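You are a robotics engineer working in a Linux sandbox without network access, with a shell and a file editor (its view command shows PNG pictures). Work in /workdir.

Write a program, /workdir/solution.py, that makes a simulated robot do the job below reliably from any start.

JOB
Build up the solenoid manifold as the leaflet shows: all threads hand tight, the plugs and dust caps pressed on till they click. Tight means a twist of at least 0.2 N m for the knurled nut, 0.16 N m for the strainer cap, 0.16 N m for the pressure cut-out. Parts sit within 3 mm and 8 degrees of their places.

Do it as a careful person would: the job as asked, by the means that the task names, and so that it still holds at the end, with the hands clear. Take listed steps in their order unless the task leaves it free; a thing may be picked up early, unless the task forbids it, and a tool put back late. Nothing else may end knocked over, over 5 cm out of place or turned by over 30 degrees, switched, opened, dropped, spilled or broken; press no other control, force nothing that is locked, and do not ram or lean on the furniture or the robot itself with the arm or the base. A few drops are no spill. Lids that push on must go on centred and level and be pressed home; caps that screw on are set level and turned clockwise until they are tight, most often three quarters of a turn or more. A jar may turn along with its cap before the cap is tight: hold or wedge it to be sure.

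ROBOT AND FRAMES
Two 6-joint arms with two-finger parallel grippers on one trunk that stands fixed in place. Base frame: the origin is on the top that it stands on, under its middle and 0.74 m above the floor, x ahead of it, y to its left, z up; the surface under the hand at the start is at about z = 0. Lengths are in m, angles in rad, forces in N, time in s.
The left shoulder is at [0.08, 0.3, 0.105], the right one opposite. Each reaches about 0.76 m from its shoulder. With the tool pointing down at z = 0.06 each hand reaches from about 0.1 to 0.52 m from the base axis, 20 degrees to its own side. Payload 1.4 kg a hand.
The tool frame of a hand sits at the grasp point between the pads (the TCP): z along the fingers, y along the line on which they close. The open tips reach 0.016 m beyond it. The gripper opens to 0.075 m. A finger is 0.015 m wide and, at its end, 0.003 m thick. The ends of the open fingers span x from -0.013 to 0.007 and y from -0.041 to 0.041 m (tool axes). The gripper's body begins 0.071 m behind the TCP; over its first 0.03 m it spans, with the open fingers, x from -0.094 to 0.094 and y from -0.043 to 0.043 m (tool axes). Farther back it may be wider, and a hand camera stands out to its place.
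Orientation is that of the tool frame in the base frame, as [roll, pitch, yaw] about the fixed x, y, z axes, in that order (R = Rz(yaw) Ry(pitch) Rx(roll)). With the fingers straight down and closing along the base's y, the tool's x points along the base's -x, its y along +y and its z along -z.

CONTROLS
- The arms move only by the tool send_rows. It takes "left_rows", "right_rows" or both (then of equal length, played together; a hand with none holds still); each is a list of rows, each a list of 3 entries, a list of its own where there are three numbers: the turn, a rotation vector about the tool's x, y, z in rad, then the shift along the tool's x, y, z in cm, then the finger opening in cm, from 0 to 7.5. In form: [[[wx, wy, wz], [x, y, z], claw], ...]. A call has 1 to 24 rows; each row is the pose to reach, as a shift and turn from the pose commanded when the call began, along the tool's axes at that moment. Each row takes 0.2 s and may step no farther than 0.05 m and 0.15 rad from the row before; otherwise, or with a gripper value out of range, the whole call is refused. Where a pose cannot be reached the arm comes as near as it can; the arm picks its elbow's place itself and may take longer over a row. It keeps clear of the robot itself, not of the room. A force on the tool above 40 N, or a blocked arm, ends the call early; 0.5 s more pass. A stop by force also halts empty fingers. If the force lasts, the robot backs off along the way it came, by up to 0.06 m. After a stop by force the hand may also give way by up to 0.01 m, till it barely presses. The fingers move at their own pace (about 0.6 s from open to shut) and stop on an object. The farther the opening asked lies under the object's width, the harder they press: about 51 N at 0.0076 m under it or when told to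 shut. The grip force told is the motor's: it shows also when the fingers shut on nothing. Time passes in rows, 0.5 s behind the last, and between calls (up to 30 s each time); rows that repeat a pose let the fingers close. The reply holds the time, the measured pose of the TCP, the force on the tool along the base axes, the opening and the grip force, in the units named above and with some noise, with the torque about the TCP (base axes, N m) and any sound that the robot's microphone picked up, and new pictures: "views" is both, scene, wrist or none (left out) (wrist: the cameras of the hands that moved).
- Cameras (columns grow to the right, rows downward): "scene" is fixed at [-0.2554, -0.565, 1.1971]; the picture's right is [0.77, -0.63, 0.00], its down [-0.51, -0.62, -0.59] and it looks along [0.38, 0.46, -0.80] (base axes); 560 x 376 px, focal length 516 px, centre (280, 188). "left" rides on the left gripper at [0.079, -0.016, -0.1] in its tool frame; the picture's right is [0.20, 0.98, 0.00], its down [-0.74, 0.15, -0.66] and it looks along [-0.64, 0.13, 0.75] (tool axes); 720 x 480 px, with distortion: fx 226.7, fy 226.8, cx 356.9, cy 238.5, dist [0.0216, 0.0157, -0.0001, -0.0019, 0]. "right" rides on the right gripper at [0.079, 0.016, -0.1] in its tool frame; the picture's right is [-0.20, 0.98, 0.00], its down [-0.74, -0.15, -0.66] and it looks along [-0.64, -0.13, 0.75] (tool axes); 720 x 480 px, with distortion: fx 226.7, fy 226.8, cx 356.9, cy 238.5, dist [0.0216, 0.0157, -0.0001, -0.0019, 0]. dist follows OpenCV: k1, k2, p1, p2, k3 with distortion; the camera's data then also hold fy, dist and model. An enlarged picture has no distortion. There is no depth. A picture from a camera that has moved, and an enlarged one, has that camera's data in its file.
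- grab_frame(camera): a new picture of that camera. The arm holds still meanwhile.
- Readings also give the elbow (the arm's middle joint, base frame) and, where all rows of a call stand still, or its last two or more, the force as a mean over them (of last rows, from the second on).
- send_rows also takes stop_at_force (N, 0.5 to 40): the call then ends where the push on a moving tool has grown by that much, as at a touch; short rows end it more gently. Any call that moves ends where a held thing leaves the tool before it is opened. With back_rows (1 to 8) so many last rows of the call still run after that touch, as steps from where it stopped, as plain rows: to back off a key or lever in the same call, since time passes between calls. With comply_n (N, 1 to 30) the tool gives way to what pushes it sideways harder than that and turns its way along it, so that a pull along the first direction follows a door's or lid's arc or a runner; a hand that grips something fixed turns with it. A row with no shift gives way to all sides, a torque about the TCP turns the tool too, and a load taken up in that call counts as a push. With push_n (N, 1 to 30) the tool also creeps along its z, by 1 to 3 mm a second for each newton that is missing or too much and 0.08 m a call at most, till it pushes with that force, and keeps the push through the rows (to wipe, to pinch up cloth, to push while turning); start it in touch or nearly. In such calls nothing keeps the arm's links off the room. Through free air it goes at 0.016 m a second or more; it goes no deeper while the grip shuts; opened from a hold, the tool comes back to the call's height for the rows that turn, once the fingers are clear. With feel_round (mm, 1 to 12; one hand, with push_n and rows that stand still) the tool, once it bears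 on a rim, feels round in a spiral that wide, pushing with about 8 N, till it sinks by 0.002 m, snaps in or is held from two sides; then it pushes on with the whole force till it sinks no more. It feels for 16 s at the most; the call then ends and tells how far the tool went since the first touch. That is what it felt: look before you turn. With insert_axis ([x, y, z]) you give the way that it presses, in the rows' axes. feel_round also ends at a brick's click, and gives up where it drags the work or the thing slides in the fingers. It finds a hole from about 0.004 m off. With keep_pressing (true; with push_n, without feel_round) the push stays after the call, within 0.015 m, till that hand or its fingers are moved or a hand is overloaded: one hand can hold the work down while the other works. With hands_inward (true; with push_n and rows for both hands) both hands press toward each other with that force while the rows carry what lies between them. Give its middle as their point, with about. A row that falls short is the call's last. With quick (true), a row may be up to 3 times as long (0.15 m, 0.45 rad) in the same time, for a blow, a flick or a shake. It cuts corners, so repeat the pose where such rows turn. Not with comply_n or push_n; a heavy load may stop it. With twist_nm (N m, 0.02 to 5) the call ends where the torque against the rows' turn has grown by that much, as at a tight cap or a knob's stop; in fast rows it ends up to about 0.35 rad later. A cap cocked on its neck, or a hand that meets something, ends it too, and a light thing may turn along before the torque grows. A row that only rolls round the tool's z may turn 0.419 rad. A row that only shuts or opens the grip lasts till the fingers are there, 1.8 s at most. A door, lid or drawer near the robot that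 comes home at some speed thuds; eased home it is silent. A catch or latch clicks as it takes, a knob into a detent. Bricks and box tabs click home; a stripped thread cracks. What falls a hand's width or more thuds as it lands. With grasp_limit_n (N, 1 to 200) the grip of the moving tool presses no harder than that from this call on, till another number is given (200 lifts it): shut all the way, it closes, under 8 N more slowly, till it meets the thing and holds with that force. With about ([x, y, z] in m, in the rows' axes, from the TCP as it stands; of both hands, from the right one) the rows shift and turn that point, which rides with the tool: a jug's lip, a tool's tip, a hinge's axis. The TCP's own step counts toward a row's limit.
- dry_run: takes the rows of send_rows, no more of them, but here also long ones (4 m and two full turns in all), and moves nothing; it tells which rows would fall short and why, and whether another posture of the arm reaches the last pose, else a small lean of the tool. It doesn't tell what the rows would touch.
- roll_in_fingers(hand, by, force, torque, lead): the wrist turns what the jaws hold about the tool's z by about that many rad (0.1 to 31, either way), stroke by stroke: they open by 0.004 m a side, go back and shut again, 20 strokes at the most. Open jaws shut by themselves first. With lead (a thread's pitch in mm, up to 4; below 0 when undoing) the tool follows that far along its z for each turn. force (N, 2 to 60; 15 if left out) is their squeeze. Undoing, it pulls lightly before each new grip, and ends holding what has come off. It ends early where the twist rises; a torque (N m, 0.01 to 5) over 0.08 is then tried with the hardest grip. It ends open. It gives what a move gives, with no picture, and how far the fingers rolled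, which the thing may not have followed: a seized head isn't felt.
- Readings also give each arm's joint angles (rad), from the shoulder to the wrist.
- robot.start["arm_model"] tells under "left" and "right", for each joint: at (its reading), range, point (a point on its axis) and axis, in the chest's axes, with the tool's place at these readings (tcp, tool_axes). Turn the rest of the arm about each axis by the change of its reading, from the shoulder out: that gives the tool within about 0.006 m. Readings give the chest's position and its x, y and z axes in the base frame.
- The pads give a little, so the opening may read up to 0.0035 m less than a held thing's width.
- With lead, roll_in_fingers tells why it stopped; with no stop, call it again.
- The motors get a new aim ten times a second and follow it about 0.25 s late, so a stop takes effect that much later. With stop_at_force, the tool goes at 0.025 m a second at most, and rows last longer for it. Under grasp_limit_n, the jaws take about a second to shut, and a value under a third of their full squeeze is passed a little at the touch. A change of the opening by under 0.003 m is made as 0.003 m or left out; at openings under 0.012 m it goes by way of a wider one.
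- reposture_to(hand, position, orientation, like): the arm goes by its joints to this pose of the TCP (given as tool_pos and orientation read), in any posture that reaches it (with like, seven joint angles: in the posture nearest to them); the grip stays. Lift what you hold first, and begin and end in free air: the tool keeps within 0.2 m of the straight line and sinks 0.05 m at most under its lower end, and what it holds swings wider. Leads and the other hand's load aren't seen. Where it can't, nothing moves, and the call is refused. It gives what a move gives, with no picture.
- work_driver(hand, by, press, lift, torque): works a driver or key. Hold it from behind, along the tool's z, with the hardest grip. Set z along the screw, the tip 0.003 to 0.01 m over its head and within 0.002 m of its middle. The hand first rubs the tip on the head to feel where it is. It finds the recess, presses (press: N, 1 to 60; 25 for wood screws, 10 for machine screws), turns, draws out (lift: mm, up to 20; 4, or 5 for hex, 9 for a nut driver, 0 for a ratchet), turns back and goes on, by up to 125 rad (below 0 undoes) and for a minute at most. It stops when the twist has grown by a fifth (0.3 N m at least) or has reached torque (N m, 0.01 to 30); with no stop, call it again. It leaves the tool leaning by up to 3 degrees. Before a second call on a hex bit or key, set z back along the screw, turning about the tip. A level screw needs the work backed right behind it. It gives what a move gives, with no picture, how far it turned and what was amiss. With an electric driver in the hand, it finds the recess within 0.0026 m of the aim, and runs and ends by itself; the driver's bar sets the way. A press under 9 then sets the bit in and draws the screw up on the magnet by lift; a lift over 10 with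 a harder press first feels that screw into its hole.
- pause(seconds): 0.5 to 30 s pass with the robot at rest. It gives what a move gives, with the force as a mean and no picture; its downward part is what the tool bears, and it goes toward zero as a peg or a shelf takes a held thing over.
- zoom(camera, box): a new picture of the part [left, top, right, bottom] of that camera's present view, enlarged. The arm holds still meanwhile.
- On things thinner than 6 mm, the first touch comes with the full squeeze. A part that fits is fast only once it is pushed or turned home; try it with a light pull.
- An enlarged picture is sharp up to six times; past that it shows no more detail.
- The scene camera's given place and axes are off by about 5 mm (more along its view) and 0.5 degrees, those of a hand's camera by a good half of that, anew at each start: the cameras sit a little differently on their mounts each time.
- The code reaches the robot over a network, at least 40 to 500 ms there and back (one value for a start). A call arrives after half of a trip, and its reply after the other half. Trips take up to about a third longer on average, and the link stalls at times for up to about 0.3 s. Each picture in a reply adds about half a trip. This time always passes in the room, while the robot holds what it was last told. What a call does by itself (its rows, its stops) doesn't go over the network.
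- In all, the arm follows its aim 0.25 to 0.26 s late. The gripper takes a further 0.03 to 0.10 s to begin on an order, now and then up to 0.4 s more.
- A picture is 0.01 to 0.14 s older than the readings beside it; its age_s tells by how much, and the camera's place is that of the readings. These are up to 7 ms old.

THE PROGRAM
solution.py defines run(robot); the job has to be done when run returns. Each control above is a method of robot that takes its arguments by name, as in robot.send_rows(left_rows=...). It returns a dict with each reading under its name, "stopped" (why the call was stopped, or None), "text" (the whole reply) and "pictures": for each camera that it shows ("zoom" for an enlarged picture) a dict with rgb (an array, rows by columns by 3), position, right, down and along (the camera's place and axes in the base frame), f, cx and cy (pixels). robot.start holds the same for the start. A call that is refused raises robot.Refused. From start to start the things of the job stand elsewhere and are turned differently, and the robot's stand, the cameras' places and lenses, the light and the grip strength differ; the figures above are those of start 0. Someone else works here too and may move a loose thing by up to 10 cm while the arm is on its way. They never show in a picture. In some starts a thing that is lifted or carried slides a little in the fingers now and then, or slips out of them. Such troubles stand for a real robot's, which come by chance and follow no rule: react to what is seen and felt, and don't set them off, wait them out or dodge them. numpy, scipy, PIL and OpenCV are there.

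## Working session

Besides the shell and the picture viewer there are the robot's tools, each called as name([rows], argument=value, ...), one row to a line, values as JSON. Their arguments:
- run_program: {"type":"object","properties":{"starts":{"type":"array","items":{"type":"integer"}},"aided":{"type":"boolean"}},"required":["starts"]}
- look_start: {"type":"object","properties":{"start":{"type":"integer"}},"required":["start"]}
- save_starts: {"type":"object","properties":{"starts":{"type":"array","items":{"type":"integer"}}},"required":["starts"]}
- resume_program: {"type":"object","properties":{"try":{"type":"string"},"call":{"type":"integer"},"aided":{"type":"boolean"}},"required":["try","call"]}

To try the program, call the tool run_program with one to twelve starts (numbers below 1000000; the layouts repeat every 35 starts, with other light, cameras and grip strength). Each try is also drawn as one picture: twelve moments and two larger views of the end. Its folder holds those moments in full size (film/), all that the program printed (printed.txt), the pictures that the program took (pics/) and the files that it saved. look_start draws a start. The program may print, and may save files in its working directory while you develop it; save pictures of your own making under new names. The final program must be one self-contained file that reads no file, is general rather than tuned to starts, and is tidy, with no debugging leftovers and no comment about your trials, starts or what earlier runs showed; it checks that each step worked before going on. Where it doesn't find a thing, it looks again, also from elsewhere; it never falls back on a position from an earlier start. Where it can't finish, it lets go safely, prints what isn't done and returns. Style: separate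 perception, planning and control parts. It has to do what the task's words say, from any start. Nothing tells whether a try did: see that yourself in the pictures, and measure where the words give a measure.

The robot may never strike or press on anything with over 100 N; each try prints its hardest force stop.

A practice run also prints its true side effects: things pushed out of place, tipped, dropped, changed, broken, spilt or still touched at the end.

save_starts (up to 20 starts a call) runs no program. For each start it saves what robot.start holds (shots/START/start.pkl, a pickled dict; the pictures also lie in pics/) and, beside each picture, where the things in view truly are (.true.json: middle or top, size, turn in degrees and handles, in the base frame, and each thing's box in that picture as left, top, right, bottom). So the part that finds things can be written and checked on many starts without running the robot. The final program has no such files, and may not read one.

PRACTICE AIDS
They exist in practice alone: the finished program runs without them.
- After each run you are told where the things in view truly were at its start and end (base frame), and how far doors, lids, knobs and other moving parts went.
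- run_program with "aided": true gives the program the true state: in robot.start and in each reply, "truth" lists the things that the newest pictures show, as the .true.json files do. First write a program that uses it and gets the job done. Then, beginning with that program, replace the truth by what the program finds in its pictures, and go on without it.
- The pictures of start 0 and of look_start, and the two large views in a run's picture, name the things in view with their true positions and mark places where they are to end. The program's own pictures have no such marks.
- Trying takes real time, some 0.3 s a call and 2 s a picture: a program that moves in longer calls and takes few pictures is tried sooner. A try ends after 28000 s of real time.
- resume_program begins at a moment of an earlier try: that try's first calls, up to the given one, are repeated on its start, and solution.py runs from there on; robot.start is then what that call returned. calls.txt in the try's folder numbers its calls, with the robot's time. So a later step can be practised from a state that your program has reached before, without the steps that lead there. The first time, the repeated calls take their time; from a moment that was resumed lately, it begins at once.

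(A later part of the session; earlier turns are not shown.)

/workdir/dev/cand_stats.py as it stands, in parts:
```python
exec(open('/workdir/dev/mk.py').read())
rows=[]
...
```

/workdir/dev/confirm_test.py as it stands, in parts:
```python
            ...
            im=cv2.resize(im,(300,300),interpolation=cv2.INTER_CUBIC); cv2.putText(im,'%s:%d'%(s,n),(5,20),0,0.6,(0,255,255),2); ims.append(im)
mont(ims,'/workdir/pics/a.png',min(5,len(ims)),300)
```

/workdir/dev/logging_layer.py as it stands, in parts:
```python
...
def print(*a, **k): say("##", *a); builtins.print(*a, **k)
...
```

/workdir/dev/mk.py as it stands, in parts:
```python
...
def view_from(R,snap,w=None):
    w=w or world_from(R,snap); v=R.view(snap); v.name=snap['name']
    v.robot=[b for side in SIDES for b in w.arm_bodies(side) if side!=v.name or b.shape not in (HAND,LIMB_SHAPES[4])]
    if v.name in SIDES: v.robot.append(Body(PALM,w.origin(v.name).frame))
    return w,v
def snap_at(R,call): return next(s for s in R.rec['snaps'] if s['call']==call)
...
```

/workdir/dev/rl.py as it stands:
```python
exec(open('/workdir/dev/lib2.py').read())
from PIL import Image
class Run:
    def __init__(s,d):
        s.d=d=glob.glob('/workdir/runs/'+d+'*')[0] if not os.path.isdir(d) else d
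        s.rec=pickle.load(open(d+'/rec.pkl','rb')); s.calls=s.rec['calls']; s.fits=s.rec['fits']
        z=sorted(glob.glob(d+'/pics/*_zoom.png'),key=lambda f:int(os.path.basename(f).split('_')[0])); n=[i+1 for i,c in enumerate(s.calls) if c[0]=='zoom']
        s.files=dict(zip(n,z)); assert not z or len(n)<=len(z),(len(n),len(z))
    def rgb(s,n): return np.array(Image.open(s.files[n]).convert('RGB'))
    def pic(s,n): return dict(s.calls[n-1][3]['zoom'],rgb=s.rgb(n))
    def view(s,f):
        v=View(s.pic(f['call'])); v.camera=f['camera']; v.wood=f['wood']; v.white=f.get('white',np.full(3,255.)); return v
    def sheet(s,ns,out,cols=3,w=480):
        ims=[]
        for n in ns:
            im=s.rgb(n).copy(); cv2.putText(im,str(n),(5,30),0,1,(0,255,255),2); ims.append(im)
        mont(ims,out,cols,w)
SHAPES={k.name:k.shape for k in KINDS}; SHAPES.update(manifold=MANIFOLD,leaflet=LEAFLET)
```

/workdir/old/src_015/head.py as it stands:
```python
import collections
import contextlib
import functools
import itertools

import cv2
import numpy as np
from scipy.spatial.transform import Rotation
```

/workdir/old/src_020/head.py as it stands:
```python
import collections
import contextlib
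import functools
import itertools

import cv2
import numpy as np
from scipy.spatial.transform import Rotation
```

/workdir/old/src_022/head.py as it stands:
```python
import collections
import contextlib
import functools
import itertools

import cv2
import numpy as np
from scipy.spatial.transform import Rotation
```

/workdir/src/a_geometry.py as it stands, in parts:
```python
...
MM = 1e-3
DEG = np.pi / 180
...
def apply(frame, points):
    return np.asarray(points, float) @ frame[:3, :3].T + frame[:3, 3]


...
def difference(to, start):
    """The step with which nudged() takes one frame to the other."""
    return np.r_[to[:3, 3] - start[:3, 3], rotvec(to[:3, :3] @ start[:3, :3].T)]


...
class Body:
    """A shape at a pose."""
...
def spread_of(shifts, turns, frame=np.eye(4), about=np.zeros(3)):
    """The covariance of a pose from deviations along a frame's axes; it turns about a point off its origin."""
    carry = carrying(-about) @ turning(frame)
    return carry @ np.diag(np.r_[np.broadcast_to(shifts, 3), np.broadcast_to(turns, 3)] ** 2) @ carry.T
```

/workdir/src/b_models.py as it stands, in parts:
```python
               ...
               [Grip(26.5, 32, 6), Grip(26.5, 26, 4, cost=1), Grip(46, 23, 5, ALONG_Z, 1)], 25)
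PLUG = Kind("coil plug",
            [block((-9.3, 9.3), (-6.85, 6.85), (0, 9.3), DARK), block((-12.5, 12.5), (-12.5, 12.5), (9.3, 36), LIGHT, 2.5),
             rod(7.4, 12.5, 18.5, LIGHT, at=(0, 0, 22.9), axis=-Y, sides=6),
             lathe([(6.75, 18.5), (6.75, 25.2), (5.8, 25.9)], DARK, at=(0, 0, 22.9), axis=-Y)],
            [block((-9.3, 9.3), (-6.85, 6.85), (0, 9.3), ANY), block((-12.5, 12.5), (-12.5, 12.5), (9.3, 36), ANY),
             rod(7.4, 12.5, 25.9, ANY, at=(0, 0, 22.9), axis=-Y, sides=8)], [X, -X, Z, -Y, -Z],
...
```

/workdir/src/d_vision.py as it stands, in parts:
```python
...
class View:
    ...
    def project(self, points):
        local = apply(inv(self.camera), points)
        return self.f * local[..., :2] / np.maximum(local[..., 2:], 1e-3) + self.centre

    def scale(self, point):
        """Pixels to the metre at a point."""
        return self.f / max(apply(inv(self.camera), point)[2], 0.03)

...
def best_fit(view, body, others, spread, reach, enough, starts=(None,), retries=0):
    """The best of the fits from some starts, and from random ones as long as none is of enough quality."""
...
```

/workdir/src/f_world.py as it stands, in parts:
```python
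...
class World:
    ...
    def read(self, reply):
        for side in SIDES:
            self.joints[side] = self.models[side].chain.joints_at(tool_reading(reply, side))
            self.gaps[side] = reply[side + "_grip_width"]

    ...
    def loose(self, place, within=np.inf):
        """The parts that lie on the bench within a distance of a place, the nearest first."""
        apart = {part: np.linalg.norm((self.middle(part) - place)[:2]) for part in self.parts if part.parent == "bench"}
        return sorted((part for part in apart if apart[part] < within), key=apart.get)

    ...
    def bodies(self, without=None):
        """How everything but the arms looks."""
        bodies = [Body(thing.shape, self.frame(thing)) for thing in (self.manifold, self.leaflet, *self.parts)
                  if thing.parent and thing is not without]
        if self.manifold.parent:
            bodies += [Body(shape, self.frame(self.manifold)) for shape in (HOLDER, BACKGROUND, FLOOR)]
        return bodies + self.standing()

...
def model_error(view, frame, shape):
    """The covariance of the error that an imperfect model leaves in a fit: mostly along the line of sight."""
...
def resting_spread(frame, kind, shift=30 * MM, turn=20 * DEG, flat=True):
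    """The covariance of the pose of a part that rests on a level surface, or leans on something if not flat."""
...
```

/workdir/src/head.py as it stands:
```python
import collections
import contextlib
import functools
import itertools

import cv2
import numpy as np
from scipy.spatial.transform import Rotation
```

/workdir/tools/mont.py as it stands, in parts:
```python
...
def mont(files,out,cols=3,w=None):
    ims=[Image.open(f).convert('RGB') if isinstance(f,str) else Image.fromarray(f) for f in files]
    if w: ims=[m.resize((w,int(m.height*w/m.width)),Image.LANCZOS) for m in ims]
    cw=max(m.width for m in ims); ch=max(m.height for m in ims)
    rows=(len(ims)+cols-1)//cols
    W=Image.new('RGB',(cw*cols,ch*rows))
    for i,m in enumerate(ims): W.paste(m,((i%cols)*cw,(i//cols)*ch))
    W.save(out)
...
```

```bash
cd /workdir && python3 - <<'E'
exec(open('/workdir/dev/mk.py').read())
np.set_printoptions(precision=2,suppress=True,linewidth=200)
R=Run('/workdir/runs/039_start140')
ref=[x for x in R.rec['sights'] if x['call']==645][0]['frame']
for n in (60,85,87,88,119,123,470,643):
    w,v=view_from(R,snap_at(R,n)); p=next((p for p in w.loose(ref[:3,3],0.03)),None)
    sp=resting_spread(ref,PLUG,4*MM,5*DEG)+model_error(v,ref,PLUG.shape)+spread_of(1.5*MM,0.5*DEG)
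    f=best_fit(v,Body(PLUG.shape,ref),w.bodies(p),sp,12,0.9,retries=20)
    g=best_fit(v,Body(PLUG.shape,ref),w.bodies(p),sp+spread_of(2*MM,4*DEG),12,0.9,retries=30)
    print(n,'%.2f %.2f'%(f.quality,g.quality),difference(f.frame,ref)/np.repeat([MM,DEG],3),difference(g.frame,ref)/np.repeat([MM,DEG],3),'scale %.0f'%v.scale(ref[:3,3]))
E
```

```text
60 0.54 0.54 [ 1.96 -1.94  1.47 -0.13  0.04 -0.5 ] [ 1.98 -1.9   1.55 -0.22  0.02 -0.48] scale 3756
85 0.48 0.46 [-0.69 -0.28  1.3   0.01  0.23 -0.48] [-0.66 -0.05  1.66 -0.09  0.63 -0.59] scale 3756
87 0.47 0.45 [-0.72 -0.4   1.12  0.01  0.15 -0.4 ] [-0.68 -0.26  1.33 -0.02  0.35 -0.52] scale 3797
88 0.46 0.45 [-0.72 -0.24  1.3   0.06  0.17 -0.37] [-0.7  -0.11  1.5   0.08  0.42 -0.48] scale 3816
119 0.51 0.48 [-0.13 -0.57  1.16  0.03  0.08 -0.38] [-0.12 -0.46  1.33  0.05  0.01 -0.34] scale 3754
123 0.50 0.49 [-0.11 -0.58  1.09  0.01  0.11 -0.42] [-0.09 -0.43  1.34  0.01  0.11 -0.42] scale 3795
470 0.57 0.55 [ 1.1   0.59  1.04 -0.28 -0.27 -0.09] [ 1.15  0.51  0.89 -0.47 -0.33 -0.03] scale 3976
643 0.69 0.67 [ 0.03 -0.4  -0.58 -0.02  0.05 -0.01] [-0.01 -0.39 -0.67 -0.02  0.15 -0.  ] scale 3685
```

```bash
cd /workdir && sed -n 95,150p src/a_geometry.py; python3 - <<'E'
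exec(open('/workdir/dev/mk.py').read())
ims=[]
for s,n in (('140',60),('140',119),('140',959),('143',None),('150',None),('151',None)):
    R=Run('/workdir/runs/039_start'+s)
    S=[x for x in R.rec['sights'] if x['kind']=='coil plug' and (x['call']==n if n else x['call']>600 and x['quality']>0.5)]; S=min(S,key=lambda x:x['quality']); n=S['call']
    w,v=view_from(R,snap_at(R,n)); ref=S['frame']; p=next((p for p in w.loose(ref[:3,3],0.03)),None)
    sp=resting_spread(ref,PLUG,4*MM,5*DEG)+model_error(v,ref,PLUG.shape)+spread_of(1.5*MM,0.5*DEG)
    f=best_fit(v,Body(PLUG.shape,ref),w.bodies(p),sp,12,0.9,retries=5)
    c=v.project(apply(f.frame,PLUG.hull.middle)); h=1.2*PLUG.shape.radius*v.scale(ref[:3,3]); k=240/h
    A=np.array([[k,0,240-c[0]*k],[0,k,240-c[1]*k]]); im=cv2.warpAffine(v.rgb,A,(480,480),flags=cv2.INTER_CUBIC); im=np.uint8(255*(im/255.)**0.7)
    for q,ok in zip(f.pixels,f.seen): cv2.circle(im,tuple(np.int32(np.rint(A@np.r_[q,1]))),1,(0,255,0) if ok>0.5 else (255,0,255),-1)
    cv2.putText(im,'%s:%d %.2f'%(s,n,f.quality),(5,20),0,0.6,(0,255,255),2); ims.append(im)
mont(ims,'pics/a.png',3,480)
E
```

```text
        return Solid(apply(frame, self.rings), self.colour, self.sharp)

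    def outline(self, eye):
        """The edges that can show from a viewpoint: creases with a face toward it, and the silhouette."""
        facing = (self.normals @ eye > self.offsets)[self.faces]
        return np.flatnonzero((facing[:, 0] != facing[:, 1]) | (self.creases & facing.any(1)))

    def hit(self, eye, rays):
        """Which unit rays from the eye meet the body, how far off, and on which face."""
        toward = self.middle - eye
        along = rays @ toward
        near = np.flatnonzero((along > 0) & (toward @ toward - along ** 2 < self.radius ** 2))
        rate = rays[near] @ self.normals.T
        reach = (self.offsets - 1e-5 - self.normals @ eye) / np.where(np.abs(rate) < 1e-9, 1e-9, rate)
        entries = np.where(rate < 0, reach, -np.inf)
        entry = entries.max(1, initial=-np.inf)
        met = (entry > 0) & (entry < np.where(rate > 0, reach, np.inf).min(1, initial=np.inf))
        return near[met], entry[met], entries[met].argmax(1)

    def distance(self, points):
        """A close lower bound of the points' distance from the body; below zero inside it."""
        return (points @ self.normals.T - self.offsets).max(1)


def placed(rings, at, axis):
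    """Rings given in millimetres about the z axis, turned onto another axis and put at a place."""
    return (np.asarray(rings, float) @ rot(turn_between(Z, axis)).T + at) * MM


def lathe(profile, colour, at=(0, 0, 0), axis=Z, sides=32, phase=0.0, sharp=True):
    """A turned or, with few sides, a faceted body from (radius, height) pairs in millimetres."""
    angles = phase + 2 * np.pi * np.arange(sides) / sides
    grow = 1 / np.cos(np.pi / sides) if sides <= 8 else 2 / (1 + np.cos(np.pi / sides))
    return Solid(placed([np.c_[r * grow * np.cos(angles), r * grow * np.sin(angles), np.full(sides, z)]
                         for r, z in profile], at, axis), colour, sharp)


def rod(radius, low, high, colour, **place):
    return lathe([(radius, low), (radius, high)], colour, **place)


def block(xs, ys, zs, colour, bevel=0.0, at=(0, 0, 0), sharp=True):
    """A box between limits in millimetres, with its edges bevelled if asked."""
    def ring(z, inset, cut):
        (x0, x1), (y0, y1) = (xs[0] + inset, xs[1] - inset), (ys[0] + inset, ys[1] - inset)
        if not bevel:
            return [(x0, y0, z), (x1, y0, z), (x1, y1, z), (x0, y1, z)]
        return [(x0 + cut, y0, z), (x1 - cut, y0, z), (x1, y0 + cut, z), (x1, y1 - cut, z),
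                (x1 - cut, y1, z), (x0 + cut, y1, z), (x0, y1 - cut, z), (x0, y0 + cut, z)]

    levels = [(zs[0], 0, 0), (zs[1], 0, 0)]
    if bevel:
        levels = [(zs[0], bevel, 0.01), (zs[0] + bevel, 0, bevel), (zs[1] - bevel, 0, bevel), (zs[1], bevel, 0.01)]
    return Solid(placed([ring(*level) for level in levels], at, Z), colour, sharp)
```

View /workdir/pics/a.png

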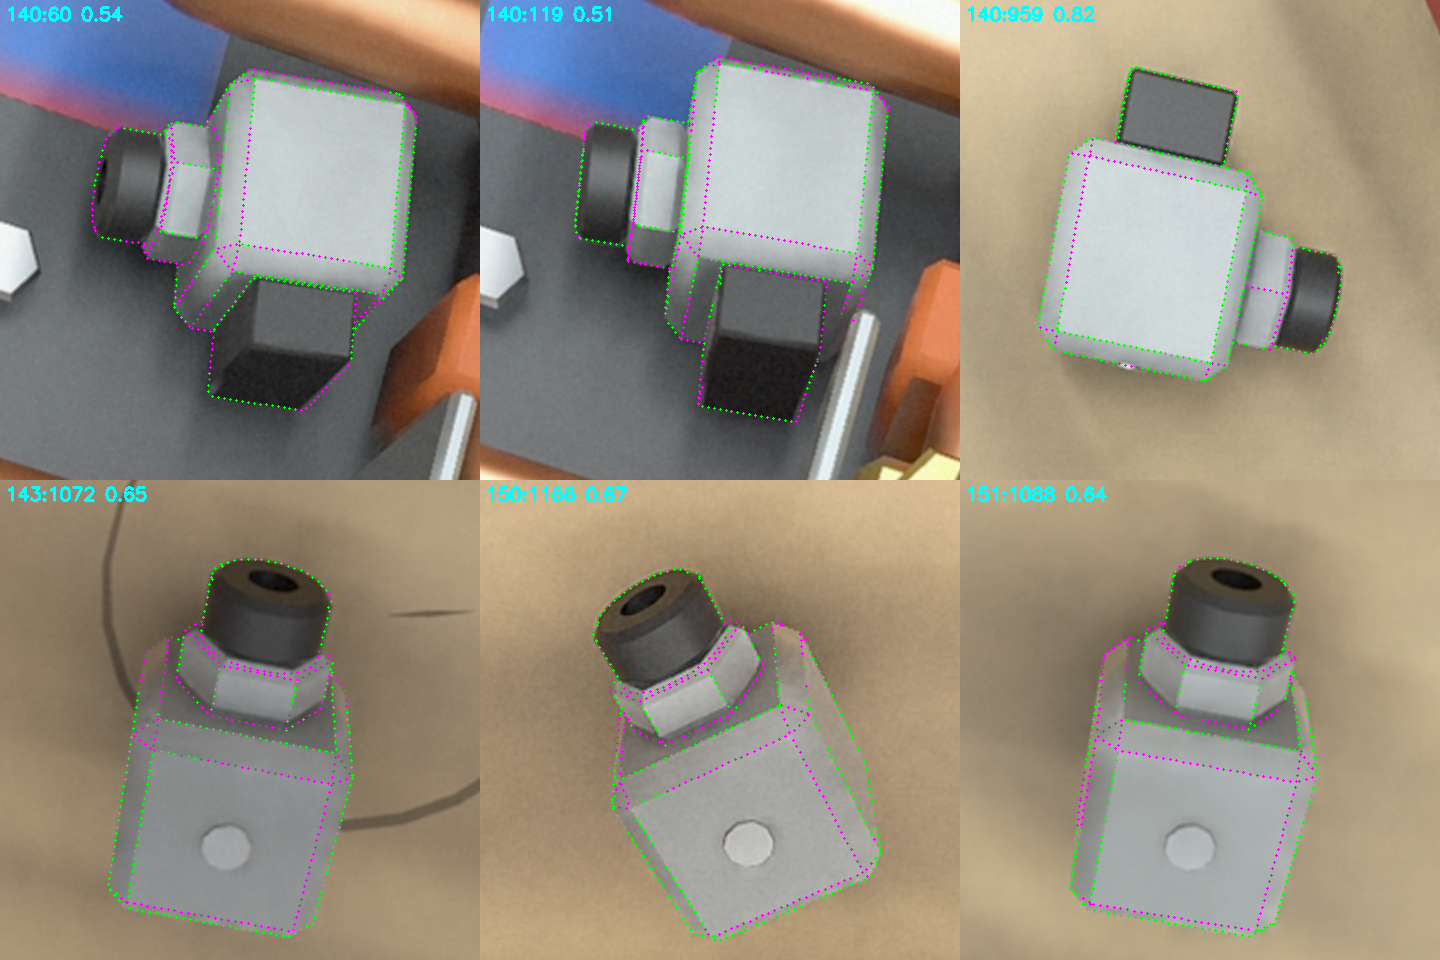

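```bash
cd /workdir && wc -l src/*.py && ls runs | tail -15 && cat build.sh
```

```text
   222 src/a_geometry.py
   251 src/b_models.py
    79 src/c_kinematics.py
   265 src/d_vision.py
   136 src/e_belief.py
   301 src/f_world.py
   228 src/g_finder.py
   383 src/h_planning.py
     9 src/head.py
   305 src/i_control.py
   450 src/j_job.py
  2629 total
038_start114
038_start122
038_start124
039_start140
039_start143
039_start148
039_start150
039_start151
039_start152
039_start153
039_start154
039_start155
039_start156
039_start158
039_start159
#!/bin/bash
# usage: build.sh [dev files...]  -> solution.py
cd /workdir
python3 - "$@" <<'P'
import sys,glob
parts=[open(f).read().strip('\n') for f in ['src/head.py']+sorted(glob.glob('src/[a-z]_*.py'))+sys.argv[1:]]
open('solution.py','w').write('\n\n\n'.join(parts).replace('Rotation\n\n\n# ===','Rotation\n\n# ===')+'\n')
P
python3 -m py_compile solution.py && wc -l solution.py
```

```bash
cd /workdir && cat src/g_finder.py
```

```text
# =====================================================================================================================
# Perception: finding the parts
# =====================================================================================================================

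CELL = 3 * MM
GRID = np.stack(np.meshgrid(np.arange(-0.15, 0.8, CELL), np.arange(-0.9, 0.9, CELL), indexing="ij"), -1)
GRID = np.dstack([GRID, np.full(GRID.shape[:2], 12 * MM)])

# The merit is the area (square mm) whose colour a part explains, and the quality that of its fit, less some doubts.
Sighting = collections.namedtuple("Sighting", "view kind frame flat merit quality fit", defaults=[0, None])


class Finder:
    """Tells which part lies where, and keeps track of how much of the bench has been looked at."""

    def __init__(self, eyes):
        self.eyes, self.world = eyes, eyes.world
        self.unseen, self.disproved = np.ones(GRID.shape[:2], bool), []

    def restart(self):
        self.unseen[:] = True

    def spots(self, centre):
        """The middles of the stretches of bench that no picture has shown, large ones near a centre first."""
        world, points = self.world, GRID.reshape(-1, 3) + 8 * MM * Z
        local = apply(inv(world.frame(world.manifold)), points)
        free = clearances([*world.hulls(), *world.fixtures(), *world.standing()], points, np.zeros(len(points)), 0.01)
        likely = (free > 4 * MM) & (np.abs(local[:, :2] - (0, -0.03)) < (0.65, 0.35)).all(1)
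        likely = np.float32(likely * np.exp(-np.linalg.norm(points - centre, axis=1) / 0.2)).reshape(GRID.shape[:2])
        while (wide := cv2.erode(likely * self.unseen, np.ones((5, 5)))).any():
            spot = GRID.reshape(-1, 3)[(cv2.GaussianBlur(wide, (0, 0), 0.04 / CELL) * (wide > 0)).argmax()]
            yield spot
            self.unseen &= np.linalg.norm(GRID - spot, axis=-1) > 0.04

    def floors(self, points):
        """The height of what lies under each point: the bench, the manifold's plate or the holder."""
        local = apply(inv(self.world.frame(self.world.manifold)), points)
        return np.max([(solid.middle[2] + solid.half[2]) * (np.abs(local - solid.middle) < solid.half)[:, :2].all(1)
                       for solid in (MANIFOLD.solids[0], HOLDER.solids[0])], axis=0)

    def hovering(self, kind, frame):
        """How far a part in a pose would be over what lies under it."""
        corners = apply(frame, kind.hull.corners)
        return (corners[:, 2] - self.floors(0.85 * corners + 0.15 * corners.mean(0))).min()

    def crowded(self, points, without, within):
        """Whether any of the points is that near to something which a part could lean or lie on."""
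        bodies = [*self.world.hulls(without=without), *self.world.fixtures()]
        return clearances(bodies, points, np.zeros(len(points)), within).min() < within

    def blots(self, view):
        """Places in a view whose colour nothing known explains, each with the colours that are found there."""
        pixels = view.project(GRID)
        distance = np.linalg.norm(GRID - view.eye, axis=-1)
        inside = view.inside(pixels) & ((GRID - view.eye) @ view.camera[:3, 2] > 0.03)
        behind, depth = np.full(inside.shape, ANY), np.zeros(inside.shape)
        depth[inside], behind[inside], _ = cast([*self.world.bodies(), *view.robot], view.eye, view.rays(pixels[inside]))
        suits = np.zeros((ANY + 1, *inside.shape), np.float32)
        suits[:, inside] = view.suits(slice(None), pixels[inside])
        known = np.max([suits[c] * cv2.dilate(np.uint8(behind == c), np.ones((3, 3))) for c in np.unique(behind)], axis=0)
        clear = inside & (depth > distance - 0.01) & (view.f / distance > 450)
        self.unseen &= ~cv2.erode(np.uint8(clear), np.ones((5, 5))).astype(bool)
        colours = sorted({kind.colour for kind in KINDS})
        maps = np.array([cv2.GaussianBlur(suits[c] * (1 - known), (0, 0), 6 * MM / CELL) for c in colours])
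        strength = maps.max(0)
        peaks = (strength == cv2.dilate(strength, np.ones((9, 9)))) & (strength > 0.15) & (depth > distance - 0.06)
        peaks = sorted(map(tuple, np.argwhere(peaks)), key=lambda peak: -strength[peak])[:20]
        return [(GRID[peak], [c for c, level in zip(colours, maps) if level[peak] > 0.4 * strength[peak]])
                for peak in peaks]

    def guesses(self, view, place, kind, rests, levels, others, reach):
        """Sightings by colour alone, for ways of resting on levels near a place; the best first."""
        sightings = []
        for rest, level in itertools.product(rests, levels):
            centre = view.on_plane(view.project(place), level + apply(rest, kind.hull.middle)[2])[0]
            found = match(view, kind.shape, resting_frames(kind, (*centre[:2], level), [rest]), others, reach)[0]
            merit = found.gain * found.quality * (found.quality > 0.5 and found.shown > 0.45)
            sightings.append(Sighting(view, kind, found.frame, rests is kind.rests, merit))
        return sorted(sightings, key=lambda found: -found.merit)

    def judged(self, guess, without, perched):
        """A guess fitted to the edges, with less credit for a pose that is unusual or that the part could not keep."""
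        view, kind, frame = guess[:3]
        spread = (resting_spread(frame, kind, 4 * MM, flat=guess.flat) + model_error(view, frame, kind.shape)
                  + spread_of(1.5 * MM, 0.5 * DEG))
        centre = pose(apply(frame, kind.hull.middle))
        starts = [centre @ pose(turn=swing * DEG * Z) @ inv(centre) @ frame for swing in (0, -5, 5)]
        found = best_fit(view, Body(kind.shape, frame), self.world.bodies(without), spread, 12, 0.65, starts, 2)
        if guess.flat:
            swing = rotvec(found.frame @ inv(frame))[2]
            frame = pose(found.frame[:3, 3] * (1, 1, 0) + frame[2, 3] * Z, rot(swing * Z) @ frame[:3, :3])
        else:
            sight = unit(apply(found.frame, kind.hull.middle) - view.eye)
            frame = shifted(found.frame, -sight / sight[2] * (not perched) * self.hovering(kind, found.frame))
        usual = guess.flat and abs(frame[2, 2] - kind.rests[0][2, 2]) < 0.1 and abs(frame[2, 1]) < 0.1
        borne = perched or abs(self.hovering(kind, frame)) < 2 * MM
        core = apply(frame, 0.6 * kind.hull.corners + 0.4 * kind.hull.middle)
        doubts = (0.06 + 40 / guess.merit) * (not usual) + 0.15 * (not borne) + 0.3 * self.crowded(core, without, 0.1 * MM)
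        return guess._replace(frame=frame, quality=(found.quality - doubts) * (found.count > 30), fit=found)

    def identify(self, view, place, kinds, reach, without=None, perched=False):
        """The part that best explains the picture near a place; a perched one may lie on top of something."""
        others, levels = self.world.bodies(without), set(self.floors(place + 0.02 * np.array([X, Y, -X, -Y, 0 * Z])))
        levels |= {0.025, 0.04, 0.055} if perched and self.crowded(place[None], without, 0.03) else set()

        def best_of(guesses):
            return max((self.judged(guess, without, perched) for guess in guesses[:8] if guess.merit > 0.5 * guesses[0].merit),
                       key=lambda found: found.quality)

        guesses = max((self.guesses(view, place, kind, kind.rests, levels, others, max(reach, 0.8 * kind.shape.radius))
                       for kind in kinds), key=lambda guesses: guesses[0].merit)
        if guesses[0].merit < 60:
            return guesses[0]
        best = best_of(guesses)
        if best.quality < 0.55 and without:
            frame = self.world.frame(without)
            flat = any(rest[2, :3] @ frame[2, :3] > np.cos(2 * DEG) for rest in best.kind.rests)
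            best = max(best, best_of([best._replace(frame=frame, flat=flat)]), key=lambda found: found.quality)
        if best.quality < 0.55:
            corners = apply(best.frame, best.kind.hull.corners)
            guesses = self.guesses(view, corners.mean(0), best.kind, best.kind.leanings, [corners[:, 2].min()], others, reach)
            if guesses[0].merit > best.merit * 0.8:
                best = max(best, best_of(guesses), key=lambda found: found.quality)
        if best.quality > 0.2 and -best.frame[2, 2] > best.kind.lowest_up - 0.5:
            return self.right_way_round(best, without, perched)
        return best

    def right_way_round(self, found, part, perched):
        """A sighting, or the same with the part's ends swapped if that explains more; a tie goes to how it last lay."""
        middle, axis = pose(found.kind.hull.middle), self.world.frame(part)[:3, 2] if part else Z
        frame = found.frame @ middle @ pose(turn=np.pi * Y) @ inv(middle)
        frame = shifted(frame, (apply(found.frame, found.kind.bulk_middle) - apply(frame, found.kind.bulk_middle)) * (1, 1, 0))
        swapped = self.judged(found._replace(frame=frame), part, perched)
        lead = evidence(found.fit, swapped.fit) - evidence(swapped.fit, found.fit) + 0.015 * found.frame[:3, 2] @ axis
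        return (found if lead > 0 else swapped)._replace(quality=max(found.quality, swapped.quality))

    def register(self, part, sighting):
        """Takes a sighting as a part's pose."""
        self.world.put(part, "bench", sighting.frame, resting_spread(sighting.frame, part.kind, flat=sighting.flat))
        if not self.eyes.measure_thing(sighting.view, part, 0.35, starts=[sighting.fit.frame]):
            part.parent = None
        return part.parent is not None

    def taken(self, place):
        return clearances(self.world.hulls(), place[None], np.zeros(1), 0.01)[0] < 5 * MM

    def detect(self, views, perched=False):
        """Looks for the missing parts in views that their cameras still have; the best explanations go first."""
        wanted, places, sightings = {part.kind.colour for part in self.world.missing()}, [], []
        for view in views:
            for place, colours in self.blots(view):
                passed = places + (self.disproved if view.name == "scene" else [])
                if (wanted.intersection(colours) and not self.taken(place)
                        and all(np.linalg.norm((place - other)[:2]) > 0.015 for other in passed)):
                    places.append(place)
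                    near = view if view.scale(place) > 1500 else self.eyes.take(view.name, place, 0.2)
                    kinds = [kind for kind in KINDS if kind.colour in colours]
                    sightings.append(self.identify(near, place, kinds, 0.018, perched=perched))
        for found in sorted(sightings, key=lambda found: -found.merit * found.quality):
            part = next((part for part in self.world.missing() if part.kind is found.kind), None)
            middle = apply(found.frame, found.kind.hull.middle)
            if found.merit > 70 and not self.taken(middle):
                lenient = perched or (found.merit > 1200 and found.view.name in SIDES)
                if not (part and found.quality > (0.45 if lenient else 0.55) and self.register(part, found)):
                    self.unseen |= np.linalg.norm((GRID - middle)[..., :2], axis=-1) < 0.03

    def confirm(self, view, part):
        """Finds a loose part afresh near where it is thought to be; one that is not there counts as missing."""
        middle, reach = self.world.middle(part), np.clip(self.eyes.doubt(view, part), 0.012, 0.03)
        perched = self.hovering(part.kind, self.world.frame(part)) > 0.01
        found = self.identify(view, middle, [part.kind], reach, part, perched)
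        self.world.lose(part)
        if found.quality > 0.33 and self.register(part, found):
            return True
        self.disproved.append(middle)
        return False

    def presence(self, view, part):
        self.eyes.refresh(view)
        return presence(view, Body(part.shape, self.world.frame(part)), self.world.bodies(part))

    def absent(self, view, part):
        """Whether a view plainly shows that a part is not where it is thought to be."""
        return self.presence(view, part) < -0.2

    def check(self, view, part, **options):
        """Measures a part where it is thought to be and tells whether that worked; an absent one counts as missing."""
        if self.eyes.measure_thing(view, part, 0.45, **options):
            return True
        if self.absent(view, part):
            self.world.lose(part)
        return False

    def confirm_mounted(self, view, part):
        """Measures a part on its seat, or higher up where it may have stuck."""
        world, step = self.world, part.step
        self.eyes.measure_thing(view, world.manifold)
        if self.eyes.measure_thing(view, part, 0.45, retries=6):
            return True
        world.mount(part, step, 30 * MM, 9)
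        starts = [world.seat(step, height) for height in np.arange(step.seat, step.mouth + 5, 4)]
        if self.eyes.measure_thing(view, part, 0.5, starts=starts) or (part.kind is RING and self.hooked(view, part)):
            return True
        world.mount(part, step, 4 * MM)
        return False

    def hooked(self, view, ring):
        """Measures a ring that hangs askew on the end of its post."""
        world, step = self.world, ring.step
        frames = resting_frames(RING, world.seat(step, step.mouth - 13)[:3, 3], [RING.resting(X + Z)], 30)
        found = match(view, RING.shape, frames, world.bodies(ring), 0.012)
        world.put(ring, "manifold", world.seat_on_manifold(step, step.mouth - 6),
                  spread_of(np.array([4, 4, 2]) * MM, np.array([30, 30, 0.3]) * DEG, about=RING.hull.middle), step)
        starts = [pose(each.frame[:3, 3], turn_between(Z, each.frame[:3, 2])) @ pose(turn=world.frame(ring)[:3, :3])
                  for each in found]
        return found[0].gain > 60 and self.eyes.measure_thing(view, ring, 0.45, starts=starts)

    def confirm_held(self, view, part):
        """Measures how a part sits in the hand, also if it has slid there."""
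        world = self.world
        squeezed = part.kind is RING and not self.crowded(world.middle(part)[None], part, 1 * MM)
        shape = squeezed_ring(round(world.gaps[part.parent] / MM, 1)) if squeezed else part.shape
        measure = functools.partial(self.eyes.measure, view, shape, lambda: world.pose(part), world.bodies(part))
        if measure(0.55):
            return True
        frame = world.belief.values[part]
        world.put(part, part.parent, frame, grip_spread(frame, 4 * MM, 8 * DEG))
        return measure(0.3, retries=8)
```

```bash
cd /workdir && cat src/j_job.py
```

```text
# =====================================================================================================================
# The job: looking round, handling the parts, and the order of work
# =====================================================================================================================


class Scout:
    """Takes the cameras to where they see what is needed."""

    NEAR, FAR = (0.06, 0.09, 0.12), (0.14, 0.18, 0.22)

    def __init__(self, robot, world):
        self.robot, self.world, self.eyes = robot, world, Eyes(robot, world)
        self.finder, self.arms = Finder(self.eyes), {}
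        self.arms.update({side: Arm(robot, world, side, self.arms) for side in SIDES})

    def park(self, *sides):
        for side in sides:
            if np.abs(self.arms[side].joints - PARKED).max() > 0.1:
                self.arms[side].travel(PARKED)

    def arm(self, side):
        """An arm to work with, once the other is out of its way."""
        self.park(other_side(side))
        return self.arms[side]

    def look_with(self, side, point, distances, near, without=None):
        """Brings an empty hand's camera to where it sees a point; tells whether there is such a place."""
        for joints in itertools.islice(viewpoints(self.world, side, point, distances, near, without), 4):
            with contextlib.suppress(Trouble):
                self.arm(side).travel(joints, WIDEST)
                return True
        return False

    def look_at(self, point, distances, without=None, span=None, roll=0.0):
        """A picture of a point, or None, from the nearer hand that can get there; roll asks for another side."""
        for side in sorted(SIDES, key=lambda side: np.linalg.norm(point[:2] - self.world.models[side].chain.base)):
            near = self.arms[side].joints.copy()
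            near[5] -= np.copysign(roll, near[5])
            if self.look_with(side, point, distances, near, without):
                return self.eyes.take(side, point if span else None, span)
        return None

    def prepare(self):
        """Finds the manifold and the leaflet, learns the arms' errors from them, and looks for the parts."""
        world, eyes = self.world, self.eyes
        for view in self.overviews():
            if eyes.find_manifold(view):
                eyes.find_leaflet(view, 0.85)
                break
        else:
            raise Trouble("the manifold is not to be found")
        self.park(*SIDES)
        for least in (0.75, 0.5):
            eyes.find_leaflet(eyes.take("scene"), least)
        eyes.measure_thing(eyes.take("scene", world.frame(world.manifold)[:3, 3], 0.5), world.manifold)
        for side in SIDES:
            self.calibrate(side)
        self.search(lambda: not world.missing())

    def overviews(self):
        yield self.eyes.adopt("scene", self.robot.start["pictures"]["scene"])
        self.park(*SIDES)
        yield self.eyes.take("scene")
        for side in SIDES:
            self.arm(side).travel(FOLDED - [0, 0.1, 0.3, 0, 0, 0])
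            yield self.eyes.take(side)

    def calibrate(self, side):
        world, eyes = self.world, self.eyes
        for x, distances, roll in ((0, (0.2, 0.25, 0.3), 0), (-0.06, (0.1, 0.15, 0.2, 0.3), 1.2),
                                   (0.06, (0.1, 0.15, 0.2, 0.3), -1.2)):
            point = apply(world.frame(world.manifold), (x, 0, 0.04))
            if self.look_with(side, point, distances, np.r_[self.arms[side].joints[0], FOLDED[1:5], roll], world.manifold):
                view = eyes.take(side)
                eyes.measure_fingers(view)
                eyes.measure_thing(view, world.manifold, retries=10)

    def search(self, content, thorough=False):
        """Looks for the missing parts from one place after another, until content() says that it may stop."""
        self.search_seats()
        sweeps = self.sweeps(thorough)
        while not content() and (sweep := next(sweeps, None)):
            self.finder.detect(list(filter(None, sweep[0])), perched=sweep[1])

    def sweeps(self, thorough):
        """Views of where parts were last, of the whole bench, of what that left hidden, and of all from close by."""
        world, finder = self.world, self.finder
        places = [part.last_place for part in world.missing() if part.last_place is not None]
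        centre = places[-1] if places else world.frame(world.manifold)[:3, 3]
        finder.restart()
        for place in places:
            yield [self.look_at(place, self.FAR)], False
        self.park(*SIDES)
        yield self.eyes.tiles("scene", 3), False
        for spot in itertools.islice(finder.spots(centre), 16):
            yield [self.look_at(spot, self.FAR)], False
        if thorough:
            for part in world.loose(centre):
                world.lose(part)
            finder.restart()
            for spot in itertools.islice(finder.spots(centre), 60):
                yield [self.look_at(spot, self.NEAR)], True

    def inspect(self, part, hold=None):
        """Measures a loose part and its neighbours from close by, if it can with the hand that is to take it."""
        world, middle = self.world, self.world.middle(part)
        if hold and self.look_with(hold.side, middle, self.NEAR, self.arms[hold.side].joints_for(hold.tool)[0], part):
            view = self.eyes.take(hold.side, middle, 0.2)
        else:
            view = self.look_at(middle, self.NEAR + self.FAR, part, 0.2)
        if view and not self.finder.confirm(view, part):
            raise Trouble(f"the {part.kind.name} is not where it was")
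        for other in world.loose(middle, 0.08) if view else ():
            if other is not part:
                self.finder.check(view, other)
        if view and world.missing():
            self.finder.detect([view])

    def sight_held(self, side, part, step):
        """Measures how a part sits in the hand, and how it lies to a step's seat; tells whether it was seen."""
        world, eyes = self.world, self.eyes
        view = eyes.take(side, world.middle(part), 0.18)
        if step:
            eyes.measure_thing(view, world.manifold)
            for coil in COIL_STEPS:
                if world.mounted(coil) and (coil is step.base or coil.place == step.place):
                    eyes.measure_thing(view, world.mounted(coil))
        return self.finder.confirm_held(view, part)

    def seat_views(self, part, side=None):
        """Pictures of a part on its seat: from where a hand is, if one is named, and then from other sides."""
        middle = self.world.middle(part)
        if side:
            yield self.eyes.take(side, middle, 0.2)
        for rise in (10 * MM, 30 * MM):
            if view := self.look_at(middle + rise * Z, self.NEAR, part, 0.2, roll=1.5):
                yield view

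    def looks_seated(self, side, part):
        """Whether a part that was just put on is as low as it should be; one that is not there is trouble."""
        world, absent = self.world, False
        for view in self.seat_views(part, side):
            if self.finder.confirm_mounted(view, part):
                doubt = np.sqrt(world.belief.spread(world.belief.pose(part))[2, 2])
                return world.belief.values[part][2, 3] < (part.step.seat + 2.5) * MM + 2 * doubt
            absent |= self.finder.absent(view, part)
        if absent:
            world.lose(part)
            raise Trouble(f"the {part.kind.name} did not stay on its seat")
        return True

    def search_seat(self, part, step):
        """Looks whether a missing part has stayed behind on a step's seat."""
        self.world.mount(part, step, 4 * MM)
        if not any(self.finder.confirm_mounted(view, part) and self.finder.presence(view, part) > 0.2
                   for view in self.seat_views(part)):
            part.parent = part.step = None

    def search_seats(self):
        """Looks for the parts that went missing over a free seat."""
        world = self.world
        for part, step in itertools.product(world.missing(), STEPS):
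            if (part.kind is step.kind and part.last_place is not None and not world.mounted(step)
                    and np.linalg.norm(world.seat(step, 0)[:3, 3] - part.last_place) < 0.02):
                self.search_seat(part, step)

    def review(self):
        """Looks over the finished manifold; an outer part that is plainly gone counts as missing."""
        world = self.world
        for x in (HOUSING, 0, NIPPLE):
            view = self.look_at(apply(world.frame(world.manifold), np.array([x, 0, 120]) * MM), self.NEAR, span=0.3)
            if view and self.eyes.measure_thing(view, world.manifold):
                for part in world.parts:
                    if part.step and part.step.method != "slide":
                        self.finder.check(view, part)
        self.search_seats()


class Handler:
    """Moves parts about, one grasp, carry or set-down at a time, and plans anew after each."""

    def __init__(self, scout):
        self.scout, self.world, self.eyes, self.arms = scout, scout.world, scout.eyes, scout.arms
        self.failed_holds = []

    @contextlib.contextmanager
    def trying(self, hold):
        """The arm for a hold, which is noted if it leads to trouble."""
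        try:
            yield self.scout.arm(hold.side)
        except Trouble:
            self.failed_holds.append(hold)
            raise

    def next_hold(self, part, step):
        holds = Router(self.world, part, self.failed_holds).plan(step)
        if not holds and self.failed_holds:
            holds = Router(self.world, part).plan(step)
        if not holds:
            if step:
                self.make_room(part, step)
            raise Trouble(f"no hand can get at the {part.kind.name} and bring it to its place")
        return holds[0]

    def bring(self, part, step):
        """Makes one move toward a step's seat or, with no step, a free place; gives the hold once the part is there."""
        hold = self.next_hold(part, step)
        if part.parent == "bench":
            self.scout.inspect(part, hold)
            hold = self.next_hold(part, step)
        if part.parent not in SIDES:
            stays = part.step and part.step.method != "slide"
            self.grasp(part, hold)
            if not stays:
                self.arms[hold.side].rise(HOVER)
                return None
        elif not self.carry(part, hold):
            return None
        elif not hold.station.step:
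            self.set_down(part, hold)
        return hold if hold.station.step is step else None

    def grasp(self, part, hold):
        """Comes down on a part, with a last look from just over it, and grips it."""
        world = self.world
        lift = max(hold.station.frame[2, 3] + hold.station.lift - world.frame(part)[2, 3], 15 * MM)

        def aim(height):
            frame = hold.station.frame if hold.station.step else world.frame(part)
            way = world.middle(part) - apply(frame, part.shape.middle) + height * Z
            return shifted(frame @ hold.spin @ hold.grasp.frame, way)

        with self.trying(hold) as arm:
            top = apply(world.frame(part), part.kind.hull.corners)[:, 2].max()
            clear = np.clip(top + 7 * MM - apply(aim(0), TIP * Z)[2], 15 * MM, lift)
            arm.travel(arm.joints_for(aim(lift))[0], hold.opening)
            for height in (lift, clear):
                planned = world.middle(part)
                self.scout.finder.check(self.eyes.take(arm.side, planned, 0.17), part)
                if part.parent is None or np.linalg.norm(world.middle(part) - planned) > 6 * MM:
                    raise Trouble(f"the {part.kind.name} has moved")
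                arm.settle(aim(clear), 1.5 * MM, tries=2)
            try:
                arm.settle(aim(3 * MM), 1.5 * MM, 0.008, 1)
                if arm.tool[2, 3] > aim(7 * MM)[2, 3]:
                    raise Trouble(f"the fingers do not get down beside the {part.kind.name}")
                arm.settle(aim(0), 0.7 * MM, 0.004, 2)
                arm.grip(part.kind.squeeze)
                if not arm.holds(hold.grasp.width):
                    raise Trouble(f"the {part.kind.name} was not gripped well")
            except Trouble:
                arm.release(hold.opening)
                arm.rise(lift)
                raise
            world.attach(part, hold)

    def carry(self, part, hold):
        """Takes a held part to over a station; tells whether it still sits in the hand as planned."""
        world, step = self.world, hold.station.step
        with self.trying(hold) as arm:
            arm.travel(arm.joints_for(shifted(hold.tool, hold.station.lift * Z))[0])
            if step:
                self.eyes.measure_thing(self.eyes.take(arm.side), world.manifold, retries=4)
                if step.base and world.mounted(step.base):
                    world.mount(world.mounted(step.base), step.base, 1 * MM)
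            if not self.scout.sight_held(arm.side, part, step) and step and len(self.failed_holds) < 2:
                raise Trouble(f"the {part.kind.name} is not to be seen in the hand")
        return world.sits_as(part, hold.grasp)

    def set_down(self, part, hold):
        frame = hold.station.frame
        tool = frame @ hold.spin @ inv(self.world.belief.values[part])
        with self.trying(hold) as arm:
            arm.settle(shifted(tool, 6 * MM * Z), 1.2 * MM, 0.008, 2)
            if arm.tool[2, 3] > tool[2, 3] + 11 * MM:
                arm.rise(HOVER)
                raise Trouble(f"something lies where the {part.kind.name} was to go")
            arm.glide(shifted(tool, -2 * MM * Z), 0.003)
            arm.release(hold.opening)
            frame = shifted(frame, -self.scout.finder.hovering(part.kind, frame) * Z)
            self.world.put(part, "bench", frame, resting_spread(frame, part.kind, 3 * MM, 5 * DEG))
            arm.rise(HOVER)

    def fit_on(self, part, hold):
        """Puts a held part on its seat, fastens it and lets go; tells whether it felt or sounded home."""
        step = hold.station.step
        with self.trying(hold) as arm:
            seating = Seating(arm, part, hold)
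            fresh = seating.height > step.mouth + 3
            try:
                if fresh:
                    seating.hover(6, 1 * MM)
                    self.scout.sight_held(arm.side, part, step)
                    seating.hover(3, 0.5 * MM)
                    seating.lower(max(step.mouth - 4, step.rest))
                    self.scout.sight_held(arm.side, part, step)
                    if not seating.entered():
                        raise Trouble(f"the {part.kind.name} has shifted between the fingers")
                seating.bring_down()
            except Trouble:
                arm.rise(max(step.mouth + 10 - seating.height, 5) * MM)
                raise
            try:
                home = step.method != "slide" and (seating.screw(fresh) if step.method == "screw" else seating.press())
            finally:
                seating.leave()
            return home or (step.method == "press" and seating.poke())

    def take_stock(self):
        """Notices a part that has left a hand, and looks for what has newly gone missing."""
        world = self.world
        for side, arm in self.arms.items():
            if part := world.held(side):
                arm.grip(part.kind.squeeze)
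                if arm.holds(part.grasp.width):
                    return
                world.lose(part)
        long_gone = sum(part.last_place is None for part in world.missing())
        if len(world.missing()) > long_gone:
            self.scout.search(lambda: len(world.missing()) <= long_gone)
            for part in world.missing():
                part.last_place = None

    def clear(self, part):
        """Takes a part to a free place on the bench."""
        for _ in range(6):
            with contextlib.suppress(Trouble):
                self.take_stock()
                if part.parent is None or self.bring(part, None):
                    return

    def empty_hands(self):
        for part in filter(None, map(self.world.held, SIDES)):
            self.clear(part)

    def make_room(self, part, step):
        """For a part that cannot be brought to its seat: looks closer, then moves away what lies next to either."""
        world = self.world
        self.empty_hands()
        if part.parent == "bench":
            self.scout.inspect(part)
        if part.parent and not Router(world, part).plan(step):
            for other in world.loose(world.middle(part), 0.1) + world.loose(world.seat(step, 0)[:3, 3], 0.1):
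                if other is not part and Router(world, other).best_hold(0):
                    self.clear(other)
                    break

    def clear_ahead(self, step):
        """Moves away loose parts near a step's seat that the parts which go on before them would wall in."""
        world = self.world
        for part in world.loose(world.seat(step, 0)[:3, 3], 0.11):
            last = max(number for number, other in enumerate(STEPS) if other.kind is part.kind)
            coming = [Body(other.kind.hull, world.seat(other, other.seat))
                      for other in STEPS[:last] if not world.mounted(other)]
            if part.parent == "bench" and coming:
                now, later = Router(world, part).pick_up(), Router(world, part, extra=coming).best_hold(0)
                if now and (not later or later.cost > now.cost + 1):
                    self.clear(part)


class Job:
    """Takes the steps in their order, makes sure of each, and makes good what goes wrong."""

    MOVES, FITTINGS = 24, 4  # The most moves, good and bad, that one part gets, and the most tries at fastening it.

    def __init__(self, robot):
        self.world = World(robot.start)
        self.scout = Scout(robot, self.world)
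        self.handler, self.unconfirmed = Handler(self.scout), []

    def build(self):
        self.scout.prepare()
        for _ in range(2):
            for step in STEPS:
                if not self.world.mounted(step) and not self.do(step):
                    self.unconfirmed.append(step)
            self.scout.review()
            if all(map(self.world.mounted, STEPS)):
                break

    def do(self, step):
        """Puts one part on; tells whether it is known to be home."""
        handler, part, felt, troubles = self.handler, None, [], []
        handler.failed_holds = []
        handler.clear_ahead(step)
        for _ in range(self.MOVES):
            part = self.choose(step, part)
            try:
                if step.method == "slide" and part.step is step and self.scout.looks_seated(None, part):
                    return True
                if hold := handler.bring(part, step):
                    felt.append(handler.fit_on(part, hold))
                    seated = self.scout.looks_seated(hold.side, part)
                    if seated + sum(felt) >= (1 if step.method == "slide" else 2):
                        return True
                    if len(felt) >= self.FITTINGS:
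                        break
            except Trouble as trouble:
                troubles.append(trouble)
                felt = felt if self.world.mounted(step) else []
                if len(troubles) % 2 == 0:
                    handler.empty_hands()
        if not self.world.mounted(step):
            raise troubles[-1] if troubles else Trouble(f"the {step.kind.name} did not reach its seat")
        return False

    def choose(self, step, last):
        """The part to go on with: one that is in a hand, on the seat or was last handled, else the nearest of its kind."""
        world = self.world

        def stock():
            parts = [*map(world.held, SIDES), world.mounted(step), last, *world.loose(world.seat(step, 0)[:3, 3])]
            return [part for part in parts if part and part.parent and part.kind is step.kind]

        with contextlib.suppress(Trouble):
            self.handler.take_stock()
        if any(part and part.kind is not step.kind for part in map(world.held, SIDES)):
            raise Trouble("a part cannot be put down")
        if last and not last.parent:
            self.scout.search_seat(last, step)
        if not stock():
            self.scout.search(stock, thorough=True)
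        if not stock():
            raise Trouble(f"no {step.kind.name} is to be found")
        return stock()[0]

    def finish(self):
        """Puts down what is still held, takes the hands away and tells what is not done."""
        self.handler.empty_hands()
        for side, arm in self.scout.arms.items():
            with contextlib.suppress(Trouble):
                if part := self.world.held(side):
                    arm.release(WIDEST)
                    self.world.lose(part)
                self.scout.park(side)
        for number, step in enumerate(STEPS, 1):
            if not self.world.mounted(step):
                print(f"Not done: part {number}, the {step.kind.name}.")
            elif step in self.unconfirmed:
                print(f"Not known to be home: part {number}, the {step.kind.name}.")


def run(robot):
    job = Job(robot)
    try:
        job.build()
    except Trouble as trouble:
        print(f"Gave up: {trouble}.")
    finally:
        job.finish()
```

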